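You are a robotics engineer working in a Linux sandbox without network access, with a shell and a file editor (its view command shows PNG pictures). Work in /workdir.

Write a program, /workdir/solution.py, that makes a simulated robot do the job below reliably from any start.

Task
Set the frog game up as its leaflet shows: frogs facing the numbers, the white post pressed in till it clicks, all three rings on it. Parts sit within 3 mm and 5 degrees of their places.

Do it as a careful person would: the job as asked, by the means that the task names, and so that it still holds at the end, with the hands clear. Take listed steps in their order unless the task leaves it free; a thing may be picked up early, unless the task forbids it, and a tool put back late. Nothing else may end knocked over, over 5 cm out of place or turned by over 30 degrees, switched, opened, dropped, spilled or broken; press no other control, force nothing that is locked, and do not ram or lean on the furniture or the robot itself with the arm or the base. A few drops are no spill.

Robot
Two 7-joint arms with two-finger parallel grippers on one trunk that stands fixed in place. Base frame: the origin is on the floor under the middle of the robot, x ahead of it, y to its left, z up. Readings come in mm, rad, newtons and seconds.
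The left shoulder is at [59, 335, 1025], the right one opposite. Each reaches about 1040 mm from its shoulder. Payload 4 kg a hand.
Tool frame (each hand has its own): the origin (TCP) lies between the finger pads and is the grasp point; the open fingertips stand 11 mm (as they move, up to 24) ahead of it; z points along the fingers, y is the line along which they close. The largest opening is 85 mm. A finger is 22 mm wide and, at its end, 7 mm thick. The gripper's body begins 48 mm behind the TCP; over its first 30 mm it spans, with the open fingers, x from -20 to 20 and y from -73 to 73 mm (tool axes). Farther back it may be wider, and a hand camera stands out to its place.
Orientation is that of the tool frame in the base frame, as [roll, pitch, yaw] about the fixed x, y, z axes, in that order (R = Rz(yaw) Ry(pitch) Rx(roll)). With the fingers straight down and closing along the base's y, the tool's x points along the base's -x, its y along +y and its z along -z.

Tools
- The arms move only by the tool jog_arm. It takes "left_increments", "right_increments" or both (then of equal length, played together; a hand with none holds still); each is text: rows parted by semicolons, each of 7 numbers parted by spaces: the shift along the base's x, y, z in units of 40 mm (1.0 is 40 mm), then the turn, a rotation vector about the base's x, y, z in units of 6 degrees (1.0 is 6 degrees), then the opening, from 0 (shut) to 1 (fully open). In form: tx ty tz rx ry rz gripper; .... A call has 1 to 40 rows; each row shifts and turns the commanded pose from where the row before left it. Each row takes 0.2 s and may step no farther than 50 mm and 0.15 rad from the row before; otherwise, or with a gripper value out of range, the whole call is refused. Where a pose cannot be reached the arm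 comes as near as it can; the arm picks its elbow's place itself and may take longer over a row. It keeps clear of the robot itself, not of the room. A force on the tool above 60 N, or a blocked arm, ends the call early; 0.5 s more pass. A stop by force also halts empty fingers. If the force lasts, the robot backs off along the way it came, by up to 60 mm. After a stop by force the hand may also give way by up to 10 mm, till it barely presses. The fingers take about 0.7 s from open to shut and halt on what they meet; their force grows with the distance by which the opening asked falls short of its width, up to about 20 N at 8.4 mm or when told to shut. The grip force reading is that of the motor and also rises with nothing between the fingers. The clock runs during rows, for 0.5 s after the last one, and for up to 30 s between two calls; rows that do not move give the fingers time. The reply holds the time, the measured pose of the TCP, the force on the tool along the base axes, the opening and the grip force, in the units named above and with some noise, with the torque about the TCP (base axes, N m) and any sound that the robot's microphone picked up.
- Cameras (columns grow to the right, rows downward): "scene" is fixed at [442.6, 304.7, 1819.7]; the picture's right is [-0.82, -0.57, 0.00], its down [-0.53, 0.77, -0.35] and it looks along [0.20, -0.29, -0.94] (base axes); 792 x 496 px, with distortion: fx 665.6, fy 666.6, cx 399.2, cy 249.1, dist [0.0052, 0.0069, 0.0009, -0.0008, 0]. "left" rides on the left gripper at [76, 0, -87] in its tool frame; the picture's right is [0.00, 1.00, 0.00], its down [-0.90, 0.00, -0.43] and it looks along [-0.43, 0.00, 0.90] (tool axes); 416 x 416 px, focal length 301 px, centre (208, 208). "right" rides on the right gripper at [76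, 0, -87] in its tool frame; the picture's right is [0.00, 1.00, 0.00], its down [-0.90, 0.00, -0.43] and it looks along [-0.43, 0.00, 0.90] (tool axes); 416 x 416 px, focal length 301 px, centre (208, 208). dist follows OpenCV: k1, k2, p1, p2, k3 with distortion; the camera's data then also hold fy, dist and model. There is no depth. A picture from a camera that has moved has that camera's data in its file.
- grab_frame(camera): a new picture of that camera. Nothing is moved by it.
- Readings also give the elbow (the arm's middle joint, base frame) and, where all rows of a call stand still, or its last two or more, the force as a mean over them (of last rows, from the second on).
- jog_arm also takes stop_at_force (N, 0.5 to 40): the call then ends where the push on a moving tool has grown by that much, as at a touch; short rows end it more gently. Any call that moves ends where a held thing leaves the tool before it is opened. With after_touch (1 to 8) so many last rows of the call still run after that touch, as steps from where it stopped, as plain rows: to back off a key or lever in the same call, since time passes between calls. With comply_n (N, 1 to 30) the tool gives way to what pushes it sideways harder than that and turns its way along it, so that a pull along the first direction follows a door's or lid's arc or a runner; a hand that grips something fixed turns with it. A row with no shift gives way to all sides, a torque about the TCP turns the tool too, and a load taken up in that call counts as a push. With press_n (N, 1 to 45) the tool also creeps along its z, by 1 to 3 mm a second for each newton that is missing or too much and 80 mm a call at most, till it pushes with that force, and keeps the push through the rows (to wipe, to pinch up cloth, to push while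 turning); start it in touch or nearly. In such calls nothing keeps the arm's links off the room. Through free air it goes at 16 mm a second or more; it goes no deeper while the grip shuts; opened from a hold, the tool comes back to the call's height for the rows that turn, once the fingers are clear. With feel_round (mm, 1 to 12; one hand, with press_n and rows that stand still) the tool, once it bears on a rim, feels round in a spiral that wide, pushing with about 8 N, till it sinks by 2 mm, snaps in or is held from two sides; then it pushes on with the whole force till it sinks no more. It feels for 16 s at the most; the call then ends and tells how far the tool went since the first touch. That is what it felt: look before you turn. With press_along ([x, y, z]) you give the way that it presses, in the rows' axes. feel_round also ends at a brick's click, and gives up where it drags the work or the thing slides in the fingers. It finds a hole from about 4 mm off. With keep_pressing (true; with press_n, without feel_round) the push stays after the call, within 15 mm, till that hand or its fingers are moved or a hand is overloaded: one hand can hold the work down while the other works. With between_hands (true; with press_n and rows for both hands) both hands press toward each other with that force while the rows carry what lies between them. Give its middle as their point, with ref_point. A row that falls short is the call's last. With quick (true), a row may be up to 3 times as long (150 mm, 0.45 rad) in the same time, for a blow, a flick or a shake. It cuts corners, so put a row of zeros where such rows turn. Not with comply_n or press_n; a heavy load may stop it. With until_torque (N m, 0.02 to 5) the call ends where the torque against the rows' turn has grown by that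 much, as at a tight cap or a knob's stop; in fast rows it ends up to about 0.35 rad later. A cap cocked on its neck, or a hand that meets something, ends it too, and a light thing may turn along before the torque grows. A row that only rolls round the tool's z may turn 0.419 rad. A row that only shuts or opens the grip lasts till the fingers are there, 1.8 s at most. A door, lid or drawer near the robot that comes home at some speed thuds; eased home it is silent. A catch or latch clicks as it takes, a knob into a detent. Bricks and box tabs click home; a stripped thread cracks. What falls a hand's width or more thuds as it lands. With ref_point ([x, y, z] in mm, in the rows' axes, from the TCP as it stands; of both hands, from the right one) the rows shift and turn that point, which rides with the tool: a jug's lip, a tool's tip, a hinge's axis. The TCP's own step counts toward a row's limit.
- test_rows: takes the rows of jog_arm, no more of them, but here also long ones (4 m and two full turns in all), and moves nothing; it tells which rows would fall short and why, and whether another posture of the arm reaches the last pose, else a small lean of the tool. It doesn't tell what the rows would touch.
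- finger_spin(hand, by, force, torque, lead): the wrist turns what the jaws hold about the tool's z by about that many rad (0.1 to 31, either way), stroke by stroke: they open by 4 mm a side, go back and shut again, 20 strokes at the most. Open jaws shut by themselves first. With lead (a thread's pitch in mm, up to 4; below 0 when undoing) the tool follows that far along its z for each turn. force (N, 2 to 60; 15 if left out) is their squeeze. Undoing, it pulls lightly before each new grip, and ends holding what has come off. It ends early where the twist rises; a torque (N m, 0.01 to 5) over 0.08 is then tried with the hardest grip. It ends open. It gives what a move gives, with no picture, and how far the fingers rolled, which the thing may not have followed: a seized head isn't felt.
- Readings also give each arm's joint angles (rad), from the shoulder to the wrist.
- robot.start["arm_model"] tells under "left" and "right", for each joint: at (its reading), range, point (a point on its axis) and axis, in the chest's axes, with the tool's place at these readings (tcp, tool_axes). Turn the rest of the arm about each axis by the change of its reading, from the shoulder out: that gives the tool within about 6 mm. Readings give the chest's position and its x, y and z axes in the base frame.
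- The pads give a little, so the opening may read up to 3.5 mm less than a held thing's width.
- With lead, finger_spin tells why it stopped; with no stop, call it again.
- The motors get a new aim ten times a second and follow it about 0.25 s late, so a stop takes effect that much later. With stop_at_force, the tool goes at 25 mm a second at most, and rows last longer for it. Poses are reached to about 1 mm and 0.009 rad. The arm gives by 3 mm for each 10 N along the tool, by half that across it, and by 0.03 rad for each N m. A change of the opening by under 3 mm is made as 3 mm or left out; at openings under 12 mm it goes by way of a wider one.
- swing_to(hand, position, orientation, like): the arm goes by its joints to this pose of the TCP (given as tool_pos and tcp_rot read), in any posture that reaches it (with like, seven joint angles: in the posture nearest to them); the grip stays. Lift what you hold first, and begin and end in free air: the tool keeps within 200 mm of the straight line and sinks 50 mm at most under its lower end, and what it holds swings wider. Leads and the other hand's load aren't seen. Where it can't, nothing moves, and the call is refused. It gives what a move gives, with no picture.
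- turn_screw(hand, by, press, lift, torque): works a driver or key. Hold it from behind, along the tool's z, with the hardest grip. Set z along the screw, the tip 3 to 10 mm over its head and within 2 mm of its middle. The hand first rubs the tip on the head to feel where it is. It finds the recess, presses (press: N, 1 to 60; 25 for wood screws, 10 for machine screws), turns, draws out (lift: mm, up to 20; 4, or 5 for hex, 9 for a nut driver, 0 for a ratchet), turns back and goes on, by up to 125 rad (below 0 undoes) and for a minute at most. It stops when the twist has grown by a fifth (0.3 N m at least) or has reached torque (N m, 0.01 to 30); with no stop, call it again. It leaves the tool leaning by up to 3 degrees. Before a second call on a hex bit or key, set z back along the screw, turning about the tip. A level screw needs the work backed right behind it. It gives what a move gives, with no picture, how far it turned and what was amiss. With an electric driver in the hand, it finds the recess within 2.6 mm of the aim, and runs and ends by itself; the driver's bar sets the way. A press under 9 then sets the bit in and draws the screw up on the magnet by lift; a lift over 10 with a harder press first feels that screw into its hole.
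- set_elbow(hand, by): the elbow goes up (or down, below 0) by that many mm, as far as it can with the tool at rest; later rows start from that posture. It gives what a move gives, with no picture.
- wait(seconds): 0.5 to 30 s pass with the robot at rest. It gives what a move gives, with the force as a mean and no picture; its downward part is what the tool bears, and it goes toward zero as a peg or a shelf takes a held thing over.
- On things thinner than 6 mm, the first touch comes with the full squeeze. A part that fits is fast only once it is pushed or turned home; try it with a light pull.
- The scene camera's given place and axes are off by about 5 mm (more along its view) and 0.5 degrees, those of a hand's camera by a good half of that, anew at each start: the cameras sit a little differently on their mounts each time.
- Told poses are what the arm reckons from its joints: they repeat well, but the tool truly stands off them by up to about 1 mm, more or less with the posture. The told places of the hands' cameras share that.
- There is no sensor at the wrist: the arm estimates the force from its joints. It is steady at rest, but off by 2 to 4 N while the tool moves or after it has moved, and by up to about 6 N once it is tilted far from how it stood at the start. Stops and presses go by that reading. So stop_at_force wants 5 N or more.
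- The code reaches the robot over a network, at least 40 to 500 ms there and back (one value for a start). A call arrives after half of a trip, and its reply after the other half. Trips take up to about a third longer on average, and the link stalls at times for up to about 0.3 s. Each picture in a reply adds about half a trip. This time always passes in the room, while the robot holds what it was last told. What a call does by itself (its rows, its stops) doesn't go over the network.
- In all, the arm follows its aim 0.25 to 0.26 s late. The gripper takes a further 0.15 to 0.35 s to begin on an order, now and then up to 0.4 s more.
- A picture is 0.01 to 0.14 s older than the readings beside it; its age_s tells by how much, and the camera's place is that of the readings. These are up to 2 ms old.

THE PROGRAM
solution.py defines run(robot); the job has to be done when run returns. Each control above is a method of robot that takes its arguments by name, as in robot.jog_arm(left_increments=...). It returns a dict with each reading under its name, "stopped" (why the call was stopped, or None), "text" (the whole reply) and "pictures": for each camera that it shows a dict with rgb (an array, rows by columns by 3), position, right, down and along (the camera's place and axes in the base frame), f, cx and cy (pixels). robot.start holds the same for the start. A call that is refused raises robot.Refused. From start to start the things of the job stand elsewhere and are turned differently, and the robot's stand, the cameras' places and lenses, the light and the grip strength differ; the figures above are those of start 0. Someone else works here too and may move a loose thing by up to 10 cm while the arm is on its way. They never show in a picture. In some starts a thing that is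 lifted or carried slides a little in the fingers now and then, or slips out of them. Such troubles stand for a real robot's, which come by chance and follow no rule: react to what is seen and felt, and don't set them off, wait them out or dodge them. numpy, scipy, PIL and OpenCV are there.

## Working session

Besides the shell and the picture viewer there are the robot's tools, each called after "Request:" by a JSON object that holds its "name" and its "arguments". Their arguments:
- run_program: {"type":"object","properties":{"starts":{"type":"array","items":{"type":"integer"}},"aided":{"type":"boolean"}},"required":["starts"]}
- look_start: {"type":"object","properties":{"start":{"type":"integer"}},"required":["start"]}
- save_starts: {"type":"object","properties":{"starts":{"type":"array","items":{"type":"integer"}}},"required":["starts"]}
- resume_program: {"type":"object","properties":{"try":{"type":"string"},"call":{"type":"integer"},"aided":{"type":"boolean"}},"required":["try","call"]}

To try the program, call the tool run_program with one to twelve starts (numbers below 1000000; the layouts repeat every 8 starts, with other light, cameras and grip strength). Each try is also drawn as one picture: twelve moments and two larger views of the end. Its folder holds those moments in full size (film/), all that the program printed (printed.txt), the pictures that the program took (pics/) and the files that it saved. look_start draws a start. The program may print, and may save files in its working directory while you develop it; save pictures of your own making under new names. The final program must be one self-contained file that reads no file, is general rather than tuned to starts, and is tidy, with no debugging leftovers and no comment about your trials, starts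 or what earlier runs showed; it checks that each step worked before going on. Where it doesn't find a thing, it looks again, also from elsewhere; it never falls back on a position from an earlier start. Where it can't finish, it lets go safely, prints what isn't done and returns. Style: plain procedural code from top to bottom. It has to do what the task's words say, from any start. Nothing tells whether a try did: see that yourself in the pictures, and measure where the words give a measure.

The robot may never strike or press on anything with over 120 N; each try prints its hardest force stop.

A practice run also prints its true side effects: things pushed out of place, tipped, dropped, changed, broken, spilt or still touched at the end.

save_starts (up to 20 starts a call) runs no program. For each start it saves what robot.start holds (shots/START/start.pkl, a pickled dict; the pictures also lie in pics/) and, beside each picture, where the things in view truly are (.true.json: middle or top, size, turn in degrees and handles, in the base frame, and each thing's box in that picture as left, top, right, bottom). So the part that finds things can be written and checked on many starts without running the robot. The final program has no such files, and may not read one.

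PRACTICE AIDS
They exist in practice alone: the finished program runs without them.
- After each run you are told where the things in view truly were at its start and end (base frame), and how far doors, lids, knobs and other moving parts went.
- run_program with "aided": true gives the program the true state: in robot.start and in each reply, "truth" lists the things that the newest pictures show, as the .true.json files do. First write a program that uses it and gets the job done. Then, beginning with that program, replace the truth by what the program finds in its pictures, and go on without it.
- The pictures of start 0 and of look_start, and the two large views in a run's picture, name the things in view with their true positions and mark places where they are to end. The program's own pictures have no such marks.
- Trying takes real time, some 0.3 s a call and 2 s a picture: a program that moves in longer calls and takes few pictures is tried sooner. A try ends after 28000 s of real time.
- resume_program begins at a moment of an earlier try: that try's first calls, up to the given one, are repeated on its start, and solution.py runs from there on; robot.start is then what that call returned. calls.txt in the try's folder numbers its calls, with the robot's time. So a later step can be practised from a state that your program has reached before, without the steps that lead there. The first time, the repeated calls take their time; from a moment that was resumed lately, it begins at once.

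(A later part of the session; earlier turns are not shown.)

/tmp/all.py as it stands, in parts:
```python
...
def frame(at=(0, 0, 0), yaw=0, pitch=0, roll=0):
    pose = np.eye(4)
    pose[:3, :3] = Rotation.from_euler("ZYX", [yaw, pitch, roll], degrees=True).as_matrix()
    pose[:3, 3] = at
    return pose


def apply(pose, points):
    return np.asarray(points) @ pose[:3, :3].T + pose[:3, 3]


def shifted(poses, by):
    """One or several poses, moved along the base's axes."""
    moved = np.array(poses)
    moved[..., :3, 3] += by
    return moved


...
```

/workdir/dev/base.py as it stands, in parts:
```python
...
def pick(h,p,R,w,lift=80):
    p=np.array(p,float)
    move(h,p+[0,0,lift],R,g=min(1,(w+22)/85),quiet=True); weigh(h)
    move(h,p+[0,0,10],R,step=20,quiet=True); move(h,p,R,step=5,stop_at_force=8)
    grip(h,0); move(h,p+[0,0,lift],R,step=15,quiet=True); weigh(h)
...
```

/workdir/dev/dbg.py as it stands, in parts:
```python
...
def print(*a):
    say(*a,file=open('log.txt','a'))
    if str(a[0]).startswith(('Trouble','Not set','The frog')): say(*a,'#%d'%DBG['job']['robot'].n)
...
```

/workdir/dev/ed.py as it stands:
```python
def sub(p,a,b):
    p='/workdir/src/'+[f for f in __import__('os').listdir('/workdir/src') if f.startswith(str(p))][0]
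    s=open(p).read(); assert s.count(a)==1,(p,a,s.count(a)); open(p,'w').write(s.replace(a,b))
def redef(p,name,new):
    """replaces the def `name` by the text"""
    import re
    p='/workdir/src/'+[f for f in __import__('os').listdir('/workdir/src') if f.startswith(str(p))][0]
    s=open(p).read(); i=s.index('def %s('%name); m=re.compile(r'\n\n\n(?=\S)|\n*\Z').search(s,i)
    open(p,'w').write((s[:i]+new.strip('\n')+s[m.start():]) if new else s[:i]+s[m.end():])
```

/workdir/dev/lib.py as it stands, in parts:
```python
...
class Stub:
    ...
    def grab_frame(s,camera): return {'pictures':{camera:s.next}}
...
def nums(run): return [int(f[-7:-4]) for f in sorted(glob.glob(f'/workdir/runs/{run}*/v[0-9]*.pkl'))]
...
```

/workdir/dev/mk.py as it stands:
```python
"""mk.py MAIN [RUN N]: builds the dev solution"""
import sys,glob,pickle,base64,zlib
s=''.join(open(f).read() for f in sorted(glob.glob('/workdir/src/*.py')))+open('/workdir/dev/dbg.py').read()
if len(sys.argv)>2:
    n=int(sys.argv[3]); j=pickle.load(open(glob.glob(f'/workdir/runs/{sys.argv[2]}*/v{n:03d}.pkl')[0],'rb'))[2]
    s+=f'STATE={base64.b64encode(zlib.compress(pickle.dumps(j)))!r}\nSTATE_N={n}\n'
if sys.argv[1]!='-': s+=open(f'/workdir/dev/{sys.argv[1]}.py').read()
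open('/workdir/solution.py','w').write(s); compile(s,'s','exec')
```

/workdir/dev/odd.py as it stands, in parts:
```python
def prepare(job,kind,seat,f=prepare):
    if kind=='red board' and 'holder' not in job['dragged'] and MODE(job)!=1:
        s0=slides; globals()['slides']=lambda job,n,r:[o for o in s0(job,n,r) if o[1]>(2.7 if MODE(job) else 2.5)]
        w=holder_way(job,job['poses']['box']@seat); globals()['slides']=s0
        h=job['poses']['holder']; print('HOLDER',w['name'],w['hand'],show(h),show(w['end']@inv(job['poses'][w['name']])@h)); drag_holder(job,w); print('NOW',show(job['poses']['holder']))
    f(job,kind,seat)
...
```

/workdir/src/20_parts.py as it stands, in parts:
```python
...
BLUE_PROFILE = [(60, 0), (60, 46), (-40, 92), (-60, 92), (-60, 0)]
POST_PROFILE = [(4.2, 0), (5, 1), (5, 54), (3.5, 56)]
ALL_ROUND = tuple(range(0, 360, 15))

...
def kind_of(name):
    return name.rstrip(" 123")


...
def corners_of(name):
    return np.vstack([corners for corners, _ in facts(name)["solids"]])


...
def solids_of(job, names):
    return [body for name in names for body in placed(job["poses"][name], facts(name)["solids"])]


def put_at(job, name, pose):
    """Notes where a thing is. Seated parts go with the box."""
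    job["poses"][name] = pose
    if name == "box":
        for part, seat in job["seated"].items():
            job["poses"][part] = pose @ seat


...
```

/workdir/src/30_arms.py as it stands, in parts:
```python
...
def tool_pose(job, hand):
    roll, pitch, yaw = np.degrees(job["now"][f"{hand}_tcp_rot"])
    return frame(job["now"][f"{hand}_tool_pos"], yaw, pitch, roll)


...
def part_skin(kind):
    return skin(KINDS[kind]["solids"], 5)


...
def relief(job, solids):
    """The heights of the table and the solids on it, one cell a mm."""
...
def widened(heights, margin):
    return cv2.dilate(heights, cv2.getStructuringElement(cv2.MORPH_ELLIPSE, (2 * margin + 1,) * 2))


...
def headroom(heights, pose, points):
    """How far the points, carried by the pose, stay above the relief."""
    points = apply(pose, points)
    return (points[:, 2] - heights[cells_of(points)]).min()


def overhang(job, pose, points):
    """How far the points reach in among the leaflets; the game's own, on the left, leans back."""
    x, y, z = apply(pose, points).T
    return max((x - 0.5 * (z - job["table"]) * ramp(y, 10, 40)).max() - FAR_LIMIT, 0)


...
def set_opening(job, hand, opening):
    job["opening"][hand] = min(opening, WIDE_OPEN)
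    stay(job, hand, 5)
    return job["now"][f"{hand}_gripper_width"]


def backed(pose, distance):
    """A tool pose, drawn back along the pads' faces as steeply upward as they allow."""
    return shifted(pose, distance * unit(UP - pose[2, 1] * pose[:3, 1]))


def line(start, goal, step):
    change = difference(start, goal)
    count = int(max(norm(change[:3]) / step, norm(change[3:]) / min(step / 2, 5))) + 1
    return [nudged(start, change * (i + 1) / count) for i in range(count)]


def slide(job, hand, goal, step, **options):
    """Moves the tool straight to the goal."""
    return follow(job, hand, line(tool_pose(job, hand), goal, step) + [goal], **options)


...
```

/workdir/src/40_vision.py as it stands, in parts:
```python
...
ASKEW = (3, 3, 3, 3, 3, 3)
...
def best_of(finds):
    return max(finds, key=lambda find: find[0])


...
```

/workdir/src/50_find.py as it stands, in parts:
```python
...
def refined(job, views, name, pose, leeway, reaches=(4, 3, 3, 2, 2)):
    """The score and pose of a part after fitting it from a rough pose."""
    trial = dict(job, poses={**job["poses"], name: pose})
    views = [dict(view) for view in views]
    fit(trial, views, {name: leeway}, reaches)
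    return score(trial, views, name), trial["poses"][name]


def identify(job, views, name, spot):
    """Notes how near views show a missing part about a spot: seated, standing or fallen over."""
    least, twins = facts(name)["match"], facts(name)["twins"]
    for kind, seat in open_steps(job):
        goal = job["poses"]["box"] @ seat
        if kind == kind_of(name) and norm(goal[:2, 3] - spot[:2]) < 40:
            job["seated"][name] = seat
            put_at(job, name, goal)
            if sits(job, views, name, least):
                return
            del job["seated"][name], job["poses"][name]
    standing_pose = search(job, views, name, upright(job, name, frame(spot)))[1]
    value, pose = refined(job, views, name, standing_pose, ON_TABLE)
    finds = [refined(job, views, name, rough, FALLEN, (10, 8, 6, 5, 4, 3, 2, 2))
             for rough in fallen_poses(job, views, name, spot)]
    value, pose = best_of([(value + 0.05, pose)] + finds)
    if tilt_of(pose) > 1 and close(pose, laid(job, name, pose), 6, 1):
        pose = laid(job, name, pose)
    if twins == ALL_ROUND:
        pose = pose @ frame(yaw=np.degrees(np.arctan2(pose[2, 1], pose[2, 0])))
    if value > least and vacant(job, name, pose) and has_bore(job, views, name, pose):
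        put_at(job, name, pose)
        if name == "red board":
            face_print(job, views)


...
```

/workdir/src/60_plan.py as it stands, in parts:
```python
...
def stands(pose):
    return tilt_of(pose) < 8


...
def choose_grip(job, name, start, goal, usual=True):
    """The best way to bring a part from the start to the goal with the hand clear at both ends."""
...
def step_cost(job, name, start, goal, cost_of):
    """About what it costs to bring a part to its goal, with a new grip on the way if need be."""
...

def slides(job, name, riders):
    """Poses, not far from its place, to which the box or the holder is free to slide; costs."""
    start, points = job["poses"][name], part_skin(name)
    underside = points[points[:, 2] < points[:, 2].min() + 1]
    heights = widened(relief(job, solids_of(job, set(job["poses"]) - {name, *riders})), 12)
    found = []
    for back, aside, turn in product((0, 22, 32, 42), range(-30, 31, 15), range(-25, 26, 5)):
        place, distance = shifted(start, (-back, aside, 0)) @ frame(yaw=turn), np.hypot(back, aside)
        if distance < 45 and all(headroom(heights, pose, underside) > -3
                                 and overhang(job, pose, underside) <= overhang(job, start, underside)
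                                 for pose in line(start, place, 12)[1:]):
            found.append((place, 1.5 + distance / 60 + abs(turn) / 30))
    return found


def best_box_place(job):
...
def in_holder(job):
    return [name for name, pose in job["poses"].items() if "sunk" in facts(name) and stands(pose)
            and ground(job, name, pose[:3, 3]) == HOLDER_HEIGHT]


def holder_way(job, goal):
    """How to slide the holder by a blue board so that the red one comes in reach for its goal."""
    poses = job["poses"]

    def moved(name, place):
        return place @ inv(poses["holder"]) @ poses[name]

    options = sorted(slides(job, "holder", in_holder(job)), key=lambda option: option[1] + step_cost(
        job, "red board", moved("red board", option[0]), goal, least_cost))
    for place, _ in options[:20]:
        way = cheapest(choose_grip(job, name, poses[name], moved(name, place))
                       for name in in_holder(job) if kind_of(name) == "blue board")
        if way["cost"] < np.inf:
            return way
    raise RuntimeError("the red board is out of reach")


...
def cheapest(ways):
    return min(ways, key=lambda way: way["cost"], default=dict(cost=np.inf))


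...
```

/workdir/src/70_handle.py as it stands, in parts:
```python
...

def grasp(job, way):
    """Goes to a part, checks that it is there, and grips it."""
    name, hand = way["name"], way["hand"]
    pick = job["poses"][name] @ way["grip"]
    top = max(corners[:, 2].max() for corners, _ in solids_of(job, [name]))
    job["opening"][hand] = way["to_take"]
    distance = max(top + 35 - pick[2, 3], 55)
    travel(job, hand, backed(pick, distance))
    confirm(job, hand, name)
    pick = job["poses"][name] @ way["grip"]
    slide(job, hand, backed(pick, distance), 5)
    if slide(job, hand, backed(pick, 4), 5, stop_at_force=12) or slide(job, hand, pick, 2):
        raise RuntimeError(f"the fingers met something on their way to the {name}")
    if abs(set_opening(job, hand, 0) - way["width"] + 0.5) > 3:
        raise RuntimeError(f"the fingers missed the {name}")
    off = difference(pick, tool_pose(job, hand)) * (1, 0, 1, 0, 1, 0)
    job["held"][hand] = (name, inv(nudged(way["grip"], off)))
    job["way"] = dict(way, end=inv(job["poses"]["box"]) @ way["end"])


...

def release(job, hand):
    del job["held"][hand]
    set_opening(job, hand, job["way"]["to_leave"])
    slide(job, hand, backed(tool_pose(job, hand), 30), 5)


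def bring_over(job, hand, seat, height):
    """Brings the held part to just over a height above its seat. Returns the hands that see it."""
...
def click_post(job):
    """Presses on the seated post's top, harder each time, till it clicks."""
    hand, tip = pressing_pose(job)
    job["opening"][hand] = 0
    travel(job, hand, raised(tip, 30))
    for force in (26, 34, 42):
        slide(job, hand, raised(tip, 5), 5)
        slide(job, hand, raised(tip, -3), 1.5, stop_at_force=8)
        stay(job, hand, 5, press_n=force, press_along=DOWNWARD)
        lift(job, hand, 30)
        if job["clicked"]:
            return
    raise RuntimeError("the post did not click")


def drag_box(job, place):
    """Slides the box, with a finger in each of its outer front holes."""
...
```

```bash
cd /workdir && sed -n 44,60p runs/024_start4/log.txt | cut -c1-260; ls runs/024_start4 | head -30; sed -n 96,108p runs/024_start4/calls.txt | cut -c1-300; ls runs/024_start4/pics | head -80; cat dev/lib.py dev/crop.py
```

```text
  #92 held small frog 1 0.70 [-0.60 -0.14 1.24 0.07 2.41 -0.06]
  #92 fit small frog 1 0.69 [-0.02 0.04 0.14 0.08 0.19 -0.07]; box 0.79 [-0.07 -0.36 0.01 -0.00 -0.05 0.01]
== big frog right cost 12.3 w52 lean 40>40  t 313.2 call 97
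   ODD [-0.00 -17.46 24.61 -104.09 -104.09 -37.89]
  #100 fit big frog 0.85 [-0.31 0.15 0.04 0.01 -0.00 -0.58]
Trouble: the fingers missed the big frog.
survey #121 box 694 -22 804 -14; red board 746 -277 745 -15; holder 696 -263 740 -15; blue board 1 701 -244 745 -15; spinner 602 208 755 8; blue board 2 651 -230 745 -15; post 636 -330 747 -12; ring 1 525 80 740 -3; ring 2 617 272 740 -4; ring 3 622 345 740 0;
== big frog right cost 12.3 w52 lean 40>40  t 395.1 call 121
   ODD [-0.00 -17.46 24.61 -104.09 -104.09 -37.89]
  #122 odd posture right [ 22.  81. -58.  25.  31.  54.  43.] [720.  55.  29.] 73
  #123 fit big frog 0.85 [-0.52 -0.03 0.03 0.01 -0.00 -0.52]
Trouble: the fingers missed the big frog.
    #134 swing [('hand', 'right')] [0.2, 3.0, -1.4] 62.4 
survey #145 box 694 -22 804 -14; red board 746 -277 745 -15; holder 696 -263 740 -15; blue board 1 701 -244 745 -15; spinner 602 208 755 8; blue board 2 651 -230 745 -15; post 636 -329 747 -16; ring 1 525 80 740 1; ring 2 617 272 740 -6; ring 3 622 345 740 -3;
== big frog right cost 12.4 w52 lean 40>40  t 474.1 call 145
   ODD [-0.00 -17.46 24.61 -104.09 -104.09 -37.89]
  #146 odd posture right [ 22.  81. -59.  25.  31.  54.  44.] [721.  56.  29.] 71
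calls.txt
film
film.png
log.txt
pics
printed.txt
solution.py
v003.pkl
v005.pkl
v007.pkl
v010.pkl
v013.pkl
v015.pkl
v018.pkl
v021.pkl
v023.pkl
v026.pkl
v028.pkl
v032.pkl
v035.pkl
v040.pkl
v042.pkl
v045.pkl
v047.pkl
v055.pkl
v056.pkl
v059.pkl
v060.pkl
v065.pkl
v066.pkl
96 308.0 s grab_frame
97 313.2 s jog_arm
98 321.9 s jog_arm
99 330.1 s jog_arm
100 330.3 s grab_frame
101 331.7 s jog_arm
102 335.7 s jog_arm
103 337.2 s jog_arm
104 339.4 s jog_arm
105 341.6 s jog_arm
106 343.5 s jog_arm
107 346.7 s jog_arm
108 351.6 s jog_arm
000_left.json
000_left.png
000_right.json
000_right.png
000_scene.json
000_scene.png
004_left.json
004_left.png
007_left.json
007_left.png
009_left.json
009_left.png
013_right.json
013_right.png
017_right.json
017_right.png
020_right.json
020_right.png
025_left.json
025_left.png
030_left.json
030_left.png
033_left.json
033_left.png
037_right.json
037_right.png
041_right.json
041_right.png
047_right.json
047_right.png
051_left.json
051_left.png
057_left.json
057_left.png
059_left.json
059_left.png
063_left.json
063_left.png
066_left.json
066_left.png
075_left.json
075_left.png
076_right.json
076_right.png
080_left.json
080_left.png
081_right.json
081_right.png
086_left.json
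086_left.png
087_right.json
087_right.png
091_left.json
091_left.png
092_right.json
092_right.png
095_left.json
095_left.png
105_left.json
105_left.png
106_right.json
106_right.png
109_left.json
109_left.png
110_right.json
110_right.png
115_left.json
115_left.png
116_right.json
116_right.png
120_left.json
120_left.png
121_right.json
121_right.png
126_right.json
126_right.png
136_left.json
136_left.png
140_left.json
140_left.png
import os
os.environ["OMP_NUM_THREADS"]=os.environ["OPENBLAS_NUM_THREADS"]="1"
import glob,json,pickle,time,sys,os
exec(''.join(open(f).read() for f in sorted(glob.glob('/workdir/src/*.py'))))
TR={'frog game box':'box','red back board':'red board','blue side board':'blue board','brass bridge':'bridge','big brass frog':'big frog','small brass frog':'small frog','paddle spinner':'spinner','throwing ring':'ring','white ring post':'post'}
def truth_poses(things):
    P={};n={}
    for t in things:
        k=TR.get(t['name'])
        if not k: continue
        n[k]=n.get(k,0)+1; name=names_of(k)[n[k]-1]
        z={'box':t['foot_top_z'][0]+64,'spinner':t['centre'][2]}.get(k,t['foot_top_z'][0])
        T=frame((*t['centre'][:2],z),t['yaw']+90)
        if 'frog' in k: T=T@frame((2.0 if 'big' in k else 1.3,0,0))
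        if k=='box': T=T@frame((1,0,0))
        P[name]=T
    if 'red board' in P: P['holder']=P['red board']@frame((-52,0,-5))
    return P
def layout(s):
    th={}
    for f in sorted(glob.glob(f'/workdir/shots/{s}/pics/*.true.json')):
        for t in json.load(open(f))['things']: th[(t['name'],*t['centre'])]=t
    return truth_poses(th.values())
def fake(s):
    st=pickle.load(open(f'/workdir/shots/{s}/start.pkl','rb'))
    return dict(now=st,shoulder={h:np.array([59,335*SIDE[h],1025.]) for h in SIDE},table=740,poses=layout(s),seated={},held={},opening={'left':85,'right':85},lenses={h:np.eye(4) for h in SIDE},gains={},calibrated=True,**{'last seen':{}})
def hd(T): return np.degrees(np.arctan2(T[1,0],T[0,0]))
def show(T): return '(%.1f %.1f %.1f | %.1f %.1f %.1f)'%(*T[:3,3],*Rotation.from_matrix(T[:3,:3]).as_euler('ZYX',degrees=True))
class Stub:
    def __init__(s): s.next=None
    def grab_frame(s,camera): return {'pictures':{camera:s.next}}
def blank():
    return dict(robot=Stub(),shoulder={h:np.array([59,335*SIDE[h],1025.]) for h in SIDE},table=740,poses={},seated={},held={},opening={'left':85,'right':85},lenses={h:np.eye(4) for h in SIDE},gains={},calibrated=True,**{'last seen':{}})
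def as_view(job,h,pic,now):
    job['robot'].next=pic; job['now']=now; v=take_view(job,h); v['raw']=pic['rgb']; return v
def load9(s):
    job=blank(); D=pickle.load(open(f'/workdir/runs/009_start{s}/views.pkl','rb'))
    th={}
    for d in D:
        T=d[3]; T=T['things'] if isinstance(T,dict) else T
        for t in T: th[(t['name'],*t['centre'])]=t
    return job,[as_view(job,*d[:3]) for d in D],truth_poses(th.values())
def classes(v):
    out=np.zeros(v['rgb'].shape,np.float32)
    for c,col in dict(green=(0,150,0),red=(255,0,0),blue=(0,80,255),white=(255,255,255),brass=(255,200,0)).items(): out+=colour_map(v,c)[...,None]*col
    return np.clip(out,0,255).astype(np.uint8)
def save(ims,cols,out='/workdir/v/a.png'):
    ims=list(ims)
    while len(ims)%cols: ims.append(ims[0]*0)
    cv2.imwrite(out,np.vstack([np.hstack(ims[i:i+cols]) for i in range(0,len(ims),cols)])[...,::-1])
def overlay(job,v,names,sc=1):
    im=cv2.resize(v['raw'],None,fx=sc,fy=sc,interpolation=cv2.INTER_CUBIC)
    for n in names:
        pts,px,nr=outline(v,n,job['poses'][n],blockers(job,v,n,job['poses'][n]))
        if len(px)<1: continue
        off,ok=find_edges(v,n,px,nr,2)
        for a,o in zip((px+.5)*sc-.5,ok): im[int(round(a[1])),int(round(a[0]))]=(0,255,255) if o else (255,0,255)
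    return im
def old_view(job,f,h=None):
    d=pickle.load(open(f,'rb')); return as_view(job,h or d['hand'],d,d['reading'])
def f6(v): return '['+' '.join('%.2f'%x for x in v)+']'
def ld(run,n,job=None):
    h,pic,j,truth=pickle.load(open(glob.glob(f'/workdir/runs/{run}*/v{n:03d}.pkl')[0],'rb'))
    j['robot']=Stub(); v=as_view(j,h,pic,j['now']); return j,v
def nums(run): return [int(f[-7:-4]) for f in sorted(glob.glob(f'/workdir/runs/{run}*/v[0-9]*.pkl'))]
def label(im,t): return cv2.putText(im.copy(),str(t),(5,18),0,.6,(255,0,255),2)
exec(open('dev/lib.py').read())
def crop(v,name,P,j=None,size=300,extra=8):
    c=project(v,apply(P,size_of(name)[0])); r=(size_of(name)[1]+extra)*v['focus']/norm(apply(P,size_of(name)[0])-v['camera'][:3,3]); h=size//2; k=h/r
    im=cv2.warpAffine(v['raw'],np.array([[k,0,h-k*c[0]],[0,k,h-k*c[1]]]),(size,size),flags=cv2.INTER_CUBIC)
    o=(project(v,apply(P,(0,0,-4)))-c)*k+h; cv2.circle(im,tuple(o.round().astype(int)),3,(255,0,0),-1)
    return im
```

```bash
cd /workdir && sed -n 86,125p runs/024_start6/log.txt | cut -c1-260; sed -n 185,242p runs/024_start6/log.txt | cut -c1-260
```

```text
  #162 held bridge 2 0.51 [-0.11 0.20 -0.04 -0.18 0.02 0.15]
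  #162 held bridge 2 0.51 [-0.11 0.20 -0.04 -0.18 0.02 0.15]
  #162 fit bridge 2 0.50 [0.09 -0.08 0.08 -0.09 -0.07 -0.05]; box 0.80 [0.23 1.44 -0.59 0.05 -0.04 -0.00]
  #166 fit box 0.80 [-1.29 0.48 0.29 0.00 0.01 0.01]
  #166 held bridge 2 0.43 [-0.03 -0.42 0.14 -0.14 0.08 0.13]
  #166 held bridge 2 0.47 [-0.14 -2.37 -0.54 -3.60 0.16 0.11]
  #166 fit bridge 2 0.46 [-0.15 -0.04 0.06 -0.01 0.09 0.16]; box 0.78 [-0.23 1.51 -0.35 0.03 -0.03 -0.03]
    #169 off seat [-0.22 -1.49 4.16 -0.35 0.22 0.09] [2.0, 2.8, 0.8]
    #170 jog_a [('press', 12)] [-3.6, 0.3, 10.9] 16.1 
    #170 off seat [-0.21 -1.44 1.51 -0.57 0.22 -0.02] [-3.6, 0.3, 10.9]
  #172 fit box 0.80 [-1.00 0.42 0.30 -0.01 0.02 0.03]
  #172 held bridge 2 0.49 [0.10 -0.07 0.06 -0.41 0.14 0.00]
  #172 held bridge 2 0.50 [0.31 3.27 -0.28 4.71 -0.11 -0.12]
  #172 fit bridge 2 0.48 [-0.03 -1.48 1.53 -0.88 0.08 0.03]; box 0.75 [0.02 1.20 -0.25 -0.01 -0.01 -0.04]
Trouble: the bridge 2 did not go into its seat.
survey #182 box 696 -47 804 -6; red board 791 -358 745 -32; holder 747 -330 740 -32; blue board 1 758 -312 745 -32; blue board 2 714 -284 745 -32; post 670 -375 747 -23; ring 1 608 309 740 0; ring 2 564 92 740 -0; ring 3 706 158 740 -1; bridge 1 551 -182 740 1
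  #187 fit box 0.81 [2.33 -0.12 -0.32 0.01 0.03 -0.14]
  #187 held bridge 2 0.28 [0.07 2.60 -0.16 3.22 0.00 -0.12]
  #187 held bridge 2 0.41 [-0.00 3.64 -1.17 3.99 0.13 0.01]
  #187 fit bridge 2 0.40 [-0.09 -0.35 0.44 -0.24 0.07 -0.06]; box 0.79 [0.04 2.30 -0.10 0.06 -0.02 0.09]
  #191 fit box 0.82 [1.63 -0.08 -0.18 -0.01 0.03 -0.08]
  #191 held bridge 2 0.48 [-0.14 -1.24 -1.00 -2.27 0.15 0.20]
  #191 held bridge 2 0.46 [-0.10 -1.54 -0.65 -2.46 0.05 0.19]
  #191 fit bridge 2 0.49 [-0.09 -0.63 0.79 -0.25 0.02 0.09]; box 0.78 [-0.27 2.27 -0.70 0.04 0.08 0.07]
    #194 jog_a [('stop_', 9)] [0.8, -1.3, 0.6] 16.1 stopped in row 7 (right hand): the force on the tool changed by as much as was asked; the commanded pose now lies on the row's line, as far along as the tool got
    #194 off seat [-0.20 -0.37 11.75 -0.25 0.15 0.23] [0.8, -1.3, 0.6]
    #195 jog_a [('press', 7)] [2.7, 2.7, -1.0] 16.1 
    #195 off seat [-0.50 -1.60 6.71 -0.42 0.26 0.31] [2.7, 2.7, -1.0]
    #196 jog_a [('press', 12), ('feel_', 4)] [-10.0, -9.7, 10.3] 16.1 the right went: [0.3, 0.2, 0.1]
    #196 off seat [-0.35 -1.40 3.00 0.37 -0.47 0.51] [-10.0, -9.7, 10.3]
    #197 jog_a [('press', 12)] [-9.8, -9.5, 11.1] 16.1 
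    #197 off seat [-0.48 -1.40 3.00 0.37 -0.25 0.45] [-9.8, -9.5, 11.1]
  #199 fit box 0.78 [0.49 0.54 0.03 -0.02 0.01 0.10]
  #199 held bridge 2 0.51 [-0.30 1.79 -2.48 1.10 0.13 0.20]
  #199 held bridge 2 0.50 [-0.25 1.91 -2.60 1.14 0.13 0.15]
  #199 fit bridge 2 0.50 [0.12 -0.77 0.85 -0.46 0.07 -0.15]; box 0.76 [-0.40 1.97 -0.47 -0.00 0.06 0.04]
    #205 swing [('hand', 'left')] [-0.7, -1.9, -1.5] 85.0 
== bridge 1 right cost 7.6 w16 lean 5>5  t 587.9 call 205
   ODD [-0.00 -15.96 38.31 124.72 -124.72 5.45]
  #207 fit bridge 1 0.59 [-0.40 -0.22 0.14 0.01 0.00 -0.12]
  #298 fit blue board 1 0.71 [-0.01 -0.00 0.03 0.01 0.01 0.01]; box 0.81 [-0.23 -0.13 -0.57 -0.03 -0.04 0.03]
  #302 held blue board 1 0.69 [-0.10 -0.42 -0.33 -0.12 -0.08 -0.10]
  #302 held blue board 1 0.69 [-0.10 -0.42 -0.33 -0.12 -0.08 -0.10]
  #302 fit blue board 1 0.68 [-0.01 0.01 -0.00 0.00 0.00 0.00]; box 0.81 [0.30 -0.11 -0.04 0.01 0.03 -0.05]
    #305 off seat [0.00 -0.61 4.85 -0.05 -0.05 0.26] [0.9, -2.7, -0.2]
    #306 jog_a [('press', 12)] [-4.7, -1.0, 12.4] 8.0 
    #306 off seat [0.37 -0.74 -0.05 -0.10 -0.11 0.14] [-4.7, -1.0, 12.4]
  #308 held blue board 1 0.68 [-0.13 0.20 0.30 0.02 0.12 -0.01]
  #308 held blue board 1 0.70 [-0.14 0.21 0.29 0.02 0.12 -0.01]
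  #308 fit blue board 1 0.70 [-0.01 -0.00 -0.01 -0.00 0.00 0.00]; box 0.81 [0.02 -0.03 0.18 0.01 0.05 -0.01]
== post right cost 6.5 w10 lean 10>10  t 844.7 call 313
   ODD [-1.08 0.00 42.28 -179.32 0.00 15.69]
  #315 fit post 0.41 [0.67 -0.10 -0.00 -0.00 0.00 -0.08]
  #324 held post 0.56 [0.31 -0.11 0.87 -0.04 0.21 -0.00]
  #324 held post 0.53 [-0.38 -0.10 0.48 -0.09 6.19 -0.00]
  #324 fit post 0.56 [-0.27 -0.05 -0.26 0.01 -0.19 -0.00]; box 0.85 [-0.15 -0.16 -0.29 0.03 -0.03 -0.02]
  #328 fit box 0.81 [-0.00 -0.08 0.04 0.02 0.00 0.03]
  #328 held post 0.63 [0.35 -0.36 0.07 -0.16 0.07 -0.01]
  #328 held post 0.63 [0.35 -0.36 0.07 -0.16 0.07 -0.01]
  #328 fit post 0.64 [-0.07 -0.05 0.01 0.03 0.05 -0.00]; box 0.83 [-0.93 -1.24 0.01 -0.03 -0.03 -0.02]
    #331 off seat [0.31 -0.07 3.88 -0.17 0.02 -0.05] [0.5, -0.8, -0.4]
    #332 jog_a [('press', 12)] [-4.7, -3.3, 12.6] 10.1 
    #332 off seat [0.89 0.37 1.18 -0.17 0.02 -0.05] [-4.7, -3.3, 12.6]
    #340 jog_a [('stop_', 8)] [-0.9, 0.3, -1.4] 10.1 stopped in row 7 (right hand): the force on the tool changed by as much as was asked; the commanded pose now lies on the row's line, as far along as the tool got
    #341 jog_a [('press', 26)] [1.3, -0.1, 19.7] 10.1 
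    #345 jog_a [('press', 34)] [-0.2, -1.3, 20.1] 9.4 
    #349 jog_a [('press', 42)] [-0.4, -1.0, 24.2] 9.4 
Trouble: the post did not click.
    #352 jog_a [] [0.8, 0.2, 0.0] 16.4 heard: thud
  NOT SITTING post 0.06 #367
  #367 forget post (609.2 -130.8 793.5 | -20.5 -0.0 0.0)
  #373 identify post [ 506. -127.  768.] -> (529.4 -130.2 745.1 | -4.4 -88.8 0.0) tilt 89 score 0.79 
survey #373 box 696 -47 804 -5; holder 747 -330 740 -32; ring 1 608 309 740 2; ring 2 565 92 740 2; ring 3 706 158 740 -1; post 529 -130 745 -4 MISSING []
== post left cost 12.5 w10 lean 39>50  t 999.2 call 373
   ODD [22.40 -0.00 42.17 -163.14 0.00 76.07]
    #375 swing [('hand', 'right')] [-0.1, -1.4, -1.0] 85.0 
  #377 fit post 0.85 [-0.08 -0.37 -0.38 -0.11 -0.00 -0.00]
  #387 fit box 0.76 [1.09 -0.43 0.01 0.02 0.02 -0.12]
  #387 held post 0.51 [1.23 0.03 0.33 0.06 0.08 0.01]
  #387 held post 0.54 [1.72 0.02 1.12 0.06 -0.04 0.01]
  #387 fit post 0.53 [-0.44 0.03 0.86 0.04 0.25 0.00]; box 0.78 [0.58 -1.32 0.71 0.03 -0.01 0.08]
  #391 fit box 0.78 [2.43 -0.27 -0.16 0.01 0.01 -0.01]
  #391 held post 0.48 [0.58 -0.21 -0.83 -0.07 -1.19 0.09]
  #391 held post 0.52 [1.14 -0.21 0.04 -0.07 -1.43 0.09]
  #391 fit post 0.46 [-0.94 0.01 0.15 0.05 0.22 0.01]; box 0.78 [0.65 -1.41 0.22 -0.00 -0.02 0.04]
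    #394 off seat [0.02 0.36 3.02 0.29 -0.07 0.14] [-1.1, -0.1, -2.5]
    #395 jog_a [('press', 12)] [-3.9, 1.8, 11.3] 10.1 
    #395 off seat [-1.78 -0.67 -0.46 0.10 0.73 0.07] [-3.9, 1.8, 11.3]
    #402 swing [('hand', 'left')] [-1.8, -2.6, -1.6] 16.8 
    #406 jog_a [('press', 26)] [-5.5, -0.9, 26.4] 0.0 
    #410 jog_a [('press', 34)] [-5.3, -2.4, 33.2] 0.0 
    #414 jog_a [('press', 42)] [-6.2, -1.5, 39.0] 0.0 
Trouble: the post did not click.
survey #432 box 696 -47 805 -5; holder 747 -330 740 -32; ring 1 608 309 740 1; ring 2 565 92 740 1; ring 3 706 158 740 -4 MISSING []
    #436 jog_a [('press', 26)] [-2.4, -2.0, 26.4] 0.0 
    #440 jog_a [('press', 34)] [-5.1, -1.2, 33.1] 0.0 
    #444 jog_a [('press', 42)] [-5.1, -2.7, 40.1] 0.0 
Trouble: the post did not click.
```

```bash
cd /workdir && cat > solution.py <<'EOF'
def run(robot):
    s=robot.start
    print(s['right_gripper_width'], s['right_grasp_force'], s['right_ft_force'], s['right_tool_pos'])
    robot.grab_frame(camera='right'); robot.grab_frame(camera='left'); robot.grab_frame(camera='scene')
EOF
```

```text
(no output)
```

Request:
{"name": "resume_program", "arguments": {"try": "024_start4", "call": 104}}

```text
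start 4: the program ran to its end; ended at 341 s after 3 calls; force stops 0; side effects: rana big is still touched; picture: runs/025_start4/film.png
truly, at the start (base frame, mm): frog game box middle [737.0, -10.0, 786.0], turned -89.0 degrees; red back board middle [746.0, -278.0, 804.0], turned -105.0 degrees; blue side board middle [702.0, -245.0, 791.0], turned -105.0 degrees; brass bridge middle [559.0, -220.0, 761.0], turned -71.0 degrees; blue side board middle [651.0, -231.0, 791.0], turned -105.0 degrees; brass bridge middle [537.0, -330.0, 761.0], turned -111.0 degrees; big brass frog middle [720.0, 247.0, 772.0], turned -103.0 degrees; small brass frog middle [777.0, 374.0, 763.0], turned -102.0 degrees; small brass frog middle [710.0, 172.0, 763.0], turned -94.0 degrees; paddle spinner middle [602.0, 208.0, 755.0], turned -82.0 degrees; throwing ring middle [621.0, 345.0, 744.0], turned -107.0 degrees; throwing ring middle [617.0, 271.0, 744.0], turned -103.0 degrees; throwing ring middle [525.0, 80.0, 744.0], turned -96.0 degrees; white ring post middle [636.0, -330.0, 775.0], turned -105.0 degrees; board holder middle [696.0, -264.0, 750.0], turned -105.0 degrees
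truly, at the end (base frame, mm): frog game box middle [694.0, -23.0, 786.0], turned -104.0 degrees; red back board middle [746.0, -278.0, 804.0], turned -105.0 degrees; blue side board middle [702.0, -245.0, 791.0], turned -105.0 degrees; brass bridge middle [559.0, -220.0, 761.0], turned -71.0 degrees; blue side board middle [651.0, -231.0, 791.0], turned -105.0 degrees; brass bridge middle [537.0, -330.0, 761.0], turned -111.0 degrees; big brass frog middle [720.0, 248.0, 772.0], turned -103.0 degrees; small brass frog middle [729.0, -91.0, 827.0], turned -103.0 degrees; small brass frog middle [756.0, 22.0, 827.0], turned -103.0 degrees; paddle spinner middle [602.0, 208.0, 755.0], turned -82.0 degrees; throwing ring middle [621.0, 345.0, 744.0], turned -107.0 degrees; throwing ring middle [617.0, 271.0, 744.0], turned -103.0 degrees; throwing ring middle [525.0, 80.0, 744.0], turned -96.0 degrees; white ring post middle [636.0, -330.0, 775.0], turned -105.0 degrees; frog game leaflet middle [1020.0, 198.0, 873.0], turned -88.0 degrees
55.1 21.7 [-1.6, 3.3, 2.4] [716.8, 232.0, 765.1]
```

```bash
cd /workdir && ls runs/025_start4/pics && python -c "
import cv2,glob,numpy as np
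fs=sorted(glob.glob('runs/025_start4/pics/*right.png'))
ims=[cv2.resize(cv2.imread(f),None,fx=2,fy=2,interpolation=cv2.INTER_CUBIC) for f in fs[-1:]]
cv2.imwrite('v/a.png',np.hstack(ims))"
```

```text
133_right.json
133_right.png
134_left.json
134_left.png
135_scene.json
135_scene.png
```

View /workdir/v/a.png

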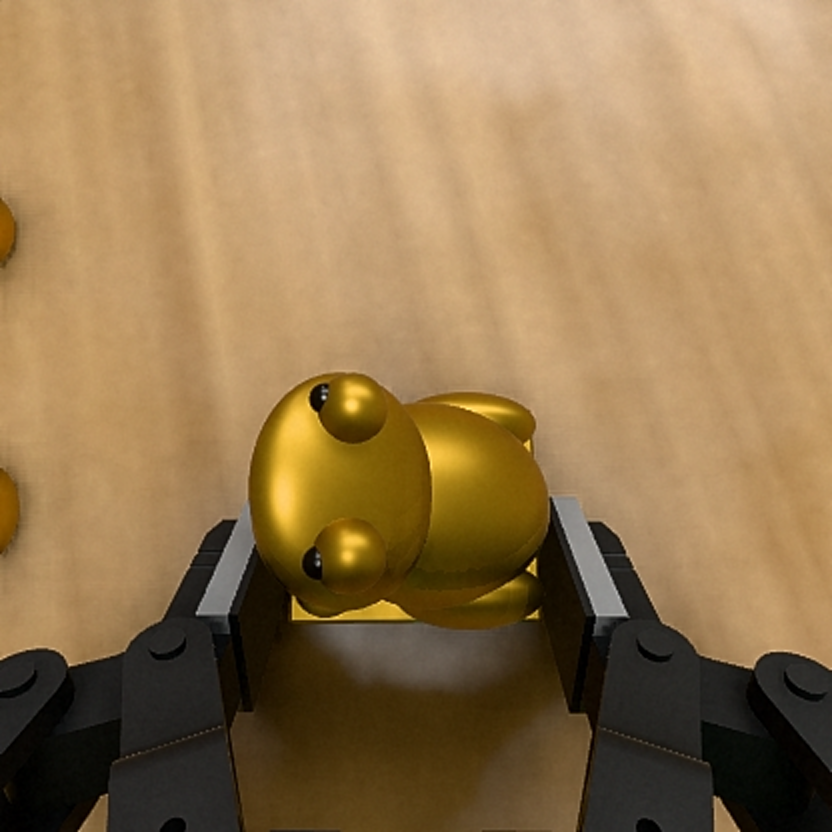

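```bash
cd /workdir && cat > dev/edit25.py <<'EOF'
exec(open('dev/ed.py').read())
sub(20,"POST_PROFILE = [(4.2, 0), (5, 1), (5, 54), (3.5, 56)]\n","POST_PROFILE = [(4.4, 0), (5, 0.6), (5, 53.5), (3, 56)]\nEND_OVER_END = frame((0, 0, POST_PROFILE[-1][1]), roll=180)\n")
sub(50,"""    value, pose = best_of([(value + 0.05, pose)] + finds)
""","""    value, pose = best_of([(value + 0.05, pose)] + finds)
    if name == "post" and not stands(pose):  # only its rounded head tells its ends apart
        value, pose = best_of(refined(job, views, name, either, ASKEW, (3, 2, 2, 2))
                              for either in (pose, pose @ END_OVER_END))
""")
sub(70,'''def grasp(job, way):
''','''def to_clear(job, name, tool):
    """How far a tool has to draw back for its fingers to be above a part."""
    return apply(job["poses"][name], corners_of(name))[:, 2].max() + 35 - tool[2, 3]


def grasp(job, way):
''')
sub(70,'''    top = max(corners[:, 2].max() for corners, _ in solids_of(job, [name]))
    job["opening"][hand] = way["to_take"]
    distance = max(top + 35 - pick[2, 3], 55)
''','''    job["opening"][hand] = way["to_take"]
    distance = max(to_clear(job, name, pick), 55)
''')
sub(70,'''abs(set_opening(job, hand, 0) - way["width"] + 0.5) > 3:''','''abs(set_opening(job, hand, 0) - way["width"]) > 4:''')
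redef(70,'release','''
def release(job, hand):
    name, _ = job["held"].pop(hand)
    set_opening(job, hand, job["way"]["to_leave"])
    tool = tool_pose(job, hand)
    slide(job, hand, backed(tool, max(to_clear(job, name, tool), 30)), 5)
''')
sub(70,'''        if job["clicked"]:
            return
    raise RuntimeError("the post did not click")
''','''        if job["clicked"]:
            return
    del job["seated"]["post"]
    put_at(job, "post", job["poses"]["post"] @ END_OVER_END)
    raise RuntimeError("the post did not click; it is to be turned over")
''')
redef(60,'slides','''
def slides(job, name, riders):
    """Poses, not far from its place, to which the box or the holder is free to slide; costs."""
    start, points = job["poses"][name], part_skin(name)
    sole = points[points[:, 2] < points[:, 2].min() + 1]
    heights = widened(relief(job, solids_of(job, set(job["poses"]) - {name, *riders})), 12)
    found = []
    for back, aside, turn in product((0, 22, 32, 42), range(-30, 31, 15), range(-25, 26, 5)):
        place, distance = shifted(start, (-back, aside, 0)) @ frame(yaw=turn), np.hypot(back, aside)
        if distance < 45 and all(headroom(heights, pose, sole) > -3
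                                 and overhang(job, pose, sole) <= overhang(job, start, sole)
                                 for pose in line(start, place, 12)[1:]):
            found.append((place, 1.5 + distance / 60 + abs(turn) / 30))
    return found
''')
redef(60,'holder_way','''
def holder_way(job, goal):
    """How to slide the holder by a blue board so that the red one comes in reach for its goal."""
    poses, riders = job["poses"], in_holder(job)
    own = {name: inv(poses["holder"]) @ poses[name] for name in riders}
    options = [(cost + step_cost(job, "red board", place @ own["red board"], goal, least_cost), place)
               for place, cost in slides(job, "holder", riders)]
    for _, place in sorted(options, key=lambda option: option[0])[:20]:
        way = cheapest(choose_grip(job, name, poses[name], place @ own[name])
                       for name in riders if kind_of(name) == "blue board")
        if way["cost"] < np.inf:
            return way
    raise RuntimeError("the red board is out of reach")
''')
sub(60,'''    options = [(cost + step_cost(job, "red board", place @ own["red board"], goal, least_cost), place)
               for place, cost in slides(job, "holder", riders)]
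''','''    options = [(cost + step_cost(job, "red board", to @ own["red board"], goal, least_cost), to)
               for to, cost in slides(job, "holder", riders)]
''')
EOF
python dev/edit25.py && awk 'length>100 {print FILENAME": "FNR}' src/*.py; python - <<'EOF'
import re
s=open('/workdir/dev/dbg.py').read()
print(s.count('STATE'))
EOF
python - <<'EOF'
exec(open('/workdir/dev/lib.py').read())
print(nums('024_start6')[-40:])
EOF
sed -n 396,418p runs/024_start6/calls.txt
```

```text
3
[355, 357, 360, 362, 365, 367, 369, 371, 373, 377, 386, 387, 390, 391, 398, 399, 420, 422, 425, 427, 430, 432, 450, 452, 455, 457, 460, 462, 480, 482, 485, 487, 490, 492, 510, 512, 516, 518, 521, 523]
396 1075.3 s jog_arm
397 1077.5 s jog_arm
398 1077.8 s grab_frame
399 1078.2 s grab_frame
400 1085.6 s jog_arm
401 1093.0 s jog_arm
402 1096.5 s swing_to
403 1101.8 s jog_arm
404 1104.0 s jog_arm
405 1106.1 s jog_arm
406 1107.9 s jog_arm
407 1110.2 s jog_arm
408 1111.4 s jog_arm
409 1113.6 s jog_arm
410 1115.3 s jog_arm
411 1117.5 s jog_arm
412 1118.7 s jog_arm
413 1120.8 s jog_arm
414 1122.6 s jog_arm
415 1124.9 s jog_arm
416 1127.1 s jog_arm
417 1129.6 s jog_arm
418 1132.8 s jog_arm
```

```bash
cd /workdir && python dev/mk.py - 024_start6 432
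```

```text
(no output)
```

Request:
{"name": "resume_program", "arguments": {"try": "024_start6", "call": 432}}

```text
start 6: the program ran to its end; ended at 2415 s after 452 calls; force stops 0; side effects: none; picture: runs/026_start6/film.png
truly, at the start (base frame, mm): frog game box middle [739.0, -33.0, 786.0], turned -70.0 degrees; red back board middle [791.0, -358.0, 804.0], turned -123.0 degrees; blue side board middle [758.0, -314.0, 791.0], turned -123.0 degrees; brass bridge middle [551.0, -183.0, 761.0], turned -114.0 degrees; blue side board middle [714.0, -286.0, 791.0], turned -123.0 degrees; brass bridge middle [600.0, -260.0, 761.0], turned -123.0 degrees; big brass frog middle [741.0, 253.0, 772.0], turned -104.0 degrees; small brass frog middle [696.0, 344.0, 763.0], turned -72.0 degrees; small brass frog middle [758.0, 148.0, 763.0], turned -87.0 degrees; paddle spinner middle [615.0, 208.0, 755.0], turned -98.0 degrees; throwing ring middle [608.0, 309.0, 744.0], turned -69.0 degrees; throwing ring middle [707.0, 157.0, 744.0], turned -77.0 degrees; throwing ring middle [565.0, 91.0, 744.0], turned -114.0 degrees; white ring post middle [670.0, -376.0, 775.0], turned -123.0 degrees; short lantern candle middle [625.0, -620.0, 771.0], turned -90.0 degrees
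truly, at the end (base frame, mm): frog game box middle [695.0, -48.0, 786.0], turned -96.0 degrees; red back board middle [785.0, -56.0, 852.0], turned -96.0 degrees; blue side board middle [701.0, -148.0, 839.0], turned -5.0 degrees; brass bridge middle [668.0, -106.0, 816.0], turned -96.0 degrees; blue side board middle [720.0, 51.0, 839.0], turned -6.0 degrees; brass bridge middle [680.0, 15.0, 816.0], turned -96.0 degrees; big brass frog middle [740.0, -52.0, 836.0], turned -95.0 degrees; small brass frog middle [750.0, 5.0, 827.0], turned -95.0 degrees; small brass frog middle [739.0, -110.0, 827.0], turned -95.0 degrees; paddle spinner middle [674.0, -46.0, 824.0], turned -95.0 degrees; throwing ring middle [608.0, 309.0, 744.0], turned -69.0 degrees; throwing ring middle [707.0, 157.0, 744.0], turned -77.0 degrees; throwing ring middle [565.0, 91.0, 744.0], turned -114.0 degrees; white ring post middle [609.0, -132.0, 822.0], turned -91.0 degrees; brass roof knob middle [640.0, -540.0, 752.0], turned -90.0 degrees; short lantern candle middle [625.0, -620.0, 771.0], turned -90.0 degrees
Trouble: the post did not click; it is to be turned over. #459
Trouble: the post did not click; it is to be turned over. #545
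Trouble: the post did not click; it is to be turned over. #628
Trouble: the post did not click; it is to be turned over. #712
Trouble: the post did not click; it is to be turned over. #796
Trouble: the post did not click; it is to be turned over. #880
Not set up: post, ring, ring, ring, the post's click #884
```

```bash
cd /workdir && cut -c1-230 runs/026_start6/log.txt | head -90
```

```text
survey #446 box 696 -47 805 -5; holder 747 -330 740 -32; ring 1 608 309 740 1; ring 2 565 92 740 6; ring 3 707 158 740 -5 MISSING []
    #450 jog_a [('press', 26)] [-3.2, -0.8, 26.3] 0.0 
    #454 jog_a [('press', 34)] [-5.0, -1.5, 32.1] 0.0 
    #458 jog_a [('press', 42)] [-4.6, -1.4, 38.3] 0.0 
Trouble: the post did not click; it is to be turned over.
survey #476 box 696 -47 805 -5; holder 747 -330 740 -32; ring 1 608 309 740 1; ring 2 565 92 740 12; ring 3 707 158 740 -4; post 609 -130 850 83 MISSING []
== post left cost 30.1 w10 lean 45>45 STOPOVER (570.0 135.0 796.1 | 82.8 -0.0 -180.0) t 1299.4 call 476
  #479 fit post 0.77 [0.53 -0.50 0.01 -0.00 -0.00 0.18]
  #488 fit box 0.60 [1.97 -1.36 -0.04 0.04 0.01 0.09]
  #488 held post 0.60 [-0.30 0.27 -0.33 0.12 0.06 -0.07]
  #488 held post 0.60 [-0.30 0.27 -0.33 0.12 0.06 -0.07]
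  #488 fit post 0.61 [0.03 0.01 -0.16 0.01 -0.04 -0.00]; box 0.63 [-0.23 -0.59 -0.02 0.06 0.03 -0.09]
  #492 fit box 0.60 [0.83 -0.88 -0.02 0.02 0.00 0.14]
  #492 held post 0.58 [-0.05 0.22 0.06 -0.04 -0.08 -0.07]
  #492 held post 0.52 [0.01 0.24 0.53 0.11 -10.09 -0.05]
  #492 fit post 0.57 [0.05 0.00 -0.22 -0.07 -0.04 -0.01]; box 0.61 [0.38 -0.66 0.13 0.02 -0.01 -0.06]
    #495 jog_a [('press', 7)] [-4.1, -0.5, 6.0] 10.1 
    #495 off seat [0.16 0.83 -1.17 0.04 -0.04 0.25] [-4.1, -0.5, 6.0]
  #497 forget post (571.2 135.1 797.3 | 82.7 -0.1 -179.9)
  #503 odd posture left [101.  88.  88. 104. -49.  48.   4.] [471.  63. -27.] 386
  #504 identify post [571. 135. 768.] -> (570.5 136.0 740.3 | 122.4 -0.0 0.0) tilt 0 score 0.47 
== post left cost 0.2 w10 lean 20>20  t 1384.6 call 504
    #507 set_e [('hand', 'left')] [-2.5, -1.7, 0.0] 25.9 
  #509 fit post 0.67 [0.19 0.04 -0.00 0.00 -0.00 -0.36]
  #516 odd posture right [-63.  75. -67.  98.  -6.  42. 144.] [483.  73. 125.] 268
  #518 fit box 0.75 [-0.32 -0.31 0.00 0.01 -0.01 -0.07]
  #518 held post 0.55 [-0.73 -0.03 1.59 -0.05 -0.02 0.03]
  #518 held post 0.55 [-0.80 0.01 1.96 -0.06 -0.10 0.03]
  #518 fit post 0.55 [-0.10 -0.11 0.10 0.01 0.05 0.02]; box 0.80 [0.07 -1.04 0.20 -0.04 -0.01 -0.10]
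  #522 held post 0.50 [-0.13 0.10 0.10 0.02 -0.12 -0.01]
  #522 held post 0.48 [0.24 -0.16 -7.44 0.70 2.69 0.01]
  #522 fit post 0.51 [-0.01 0.03 0.03 0.02 0.00 -0.00]; box 0.78 [0.13 -0.28 0.15 -0.03 0.01 -0.07]
    #525 off seat [0.16 -0.21 3.44 -0.23 -0.09 -0.13] [-3.1, -3.1, 0.6]
    #526 jog_a [('press', 12)] [-5.6, 0.6, 11.5] 9.4 
    #526 off seat [-0.19 -0.23 1.15 -0.30 0.05 -0.21] [-5.6, 0.6, 11.5]
    #536 jog_a [('press', 26)] [-3.6, -3.2, 26.2] 0.0 
    #540 jog_a [('press', 34)] [-5.9, -1.7, 32.8] 0.0 
    #544 jog_a [('press', 42)] [-6.7, -3.7, 39.1] 0.0 
Trouble: the post did not click; it is to be turned over.
survey #562 box 696 -47 804 -5; holder 747 -330 740 -32; ring 1 608 309 740 -2; ring 2 565 92 740 10; ring 3 706 158 740 -9; post 609 -131 850 129 MISSING []
== post right cost 28.3 w10 lean 0>0 STOPOVER (610.0 -360.0 796.1 | 129.5 0.0 -180.0) t 1539.1 call 562
  #564 fit post 0.79 [-0.60 -0.21 0.00 0.00 -0.00 -0.08]
  #573 held post 0.45 [-0.14 -0.23 0.02 0.18 0.66 0.06]
  #573 held post 0.33 [8.55 -0.08 15.29 0.18 0.21 -0.01]
  #573 fit post 0.45 [-0.15 -0.04 -0.11 0.06 0.10 0.01]; box 0.00 [0.00 -0.00 0.00 0.00 0.00 0.00]
  #577 held post 0.42 [-0.10 -0.04 -0.15 0.02 0.23 0.01]
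  #577 held post 0.40 [18.64 -0.01 15.87 0.01 -12.31 0.04]
  #577 fit post 0.42 [-0.15 -0.02 -0.13 -0.01 0.09 0.00]; box 0.00 [0.00 -0.00 0.00 0.00 0.00 0.00]
    #580 jog_a [('press', 7)] [-3.2, -1.4, 7.8] 10.1 
    #580 off seat [-0.14 0.07 -1.44 0.16 -0.16 -0.26] [-3.2, -1.4, 7.8]
  #582 forget post (610.1 -360.0 797.0 | 129.7 0.2 -179.8)
  #588 odd posture right [-81.  96. -86.  96.  47.  50.  23.] [488.  63.  48.] 371
  #589 identify post [ 610. -360.  768.] -> (610.5 -359.4 740.5 | 61.2 -0.0 -0.0) tilt 0 score 0.48 
== post right cost 0.2 w10 lean 20>20  t 1615.3 call 589
    #591 swing [('hand', 'right')] [0.2, 0.4, -2.0] 26.2 
  #593 fit post 0.72 [0.48 -0.10 -0.03 0.00 0.00 0.03]
  #602 held post 0.68 [0.21 0.20 1.56 0.28 0.56 0.02]
  #602 held post 0.67 [0.27 0.21 2.00 0.38 0.82 0.02]
  #602 fit post 0.68 [-0.07 0.18 -0.64 0.01 -0.18 0.01]; box 0.82 [0.69 0.58 -0.23 0.05 0.01 0.04]
  #606 held post 0.62 [0.20 0.09 1.26 0.21 0.58 0.01]
  #606 held post 0.61 [0.29 0.11 1.59 0.23 0.61 0.01]
  #606 fit post 0.61 [-0.04 0.10 -0.71 -0.08 -0.40 0.01]; box 0.80 [0.09 -0.01 0.07 0.02 -0.00 -0.02]
    #609 off seat [-0.20 0.03 3.82 0.02 0.36 -0.12] [0.6, 0.1, -2.0]
    #610 jog_a [('press', 12)] [-4.7, -2.5, 12.7] 9.4 
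    #610 off seat [0.74 -0.25 1.52 -0.05 0.32 -0.14] [-4.7, -2.5, 12.7]
    #619 jog_a [('press', 26)] [-3.8, -0.6, 25.7] 0.0 
    #623 jog_a [('press', 34)] [-6.2, -2.6, 33.4] 0.0 
    #627 jog_a [('press', 42)] [-6.7, -1.3, 39.0] 0.0 
Trouble: the post did not click; it is to be turned over.
survey #645 box 696 -47 804 -5; holder 747 -330 740 -32; ring 1 608 309 740 1; ring 2 565 92 740 14; ring 3 706 158 740 -8; post 609 -130 849 53 MISSING []
== post right cost 28.3 w10 lean 0>0 STOPOVER (530.0 135.0 796.1 | 52.7 -0.1 -180.0) t 1756.9 call 645
  #647 fit post 0.86 [-0.58 0.12 0.04 -0.00 -0.00 0.53]
  #656 held post 0.57 [-0.17 -0.11 -0.59 -0.11 -0.48 -0.02]
  #656 held post 0.57 [-0.17 -0.11 -0.59 -0.11 -0.48 -0.02]
  #656 fit post 0.57 [0.00 -0.09 -0.00 -0.10 -0.01 -0.01]; box 0.50 [0.46 0.10 0.14 0.03 -0.05 -0.17]
  #660 held post 0.55 [0.34 -0.29 0.18 0.06 0.02 -0.06]
  #660 held post 0.55 [0.22 -0.29 0.28 0.07 0.09 -0.06]
  #660 fit post 0.56 [0.06 -0.07 -0.07 -0.03 -0.03 -0.01]; box 0.54 [0.11 -0.07 -0.02 0.03 -0.03 -0.04]
    #663 jog_a [('press', 7)] [-2.4, -4.2, 7.3] 10.1 
    #663 off seat [0.69 -0.00 -0.61 0.07 0.01 0.34] [-2.4, -4.2, 7.3]
  #665 forget post (531.7 136.1 796.5 | 52.1 -0.1 -180.0)
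  #671 odd posture left [102.  76.  68. 101. -13.  44. -52.] [490.  70. -54.] 291
  #672 identify post [532. 136. 768.] -> (531.6 135.4 740.4 | -166.7 -0.0 0.0) tilt 0 score 0.49 
    #674 swing [('hand', 'left')] [-2.9, -2.3, -0.9] 85.0 
== post left cost 0.2 w10 lean 20>20  t 1851.0 call 674
  #676 fit post 0.70 [0.49 0.35 -0.00 -0.00 -0.00 -0.01]
  #685 fit box 0.73 [-0.22 -0.32 0.05 0.02 0.00 0.15]
  #685 held post 0.59 [-0.29 0.43 0.73 0.18 0.10 0.03]
  #685 held post 0.58 [-0.29 0.39 0.77 -0.79 0.12 0.03]
  #685 fit post 0.59 [0.03 0.21 0.72 -0.10 -0.06 0.00]; box 0.77 [0.32 -0.87 0.09 -0.01 0.00 -0.12]
```

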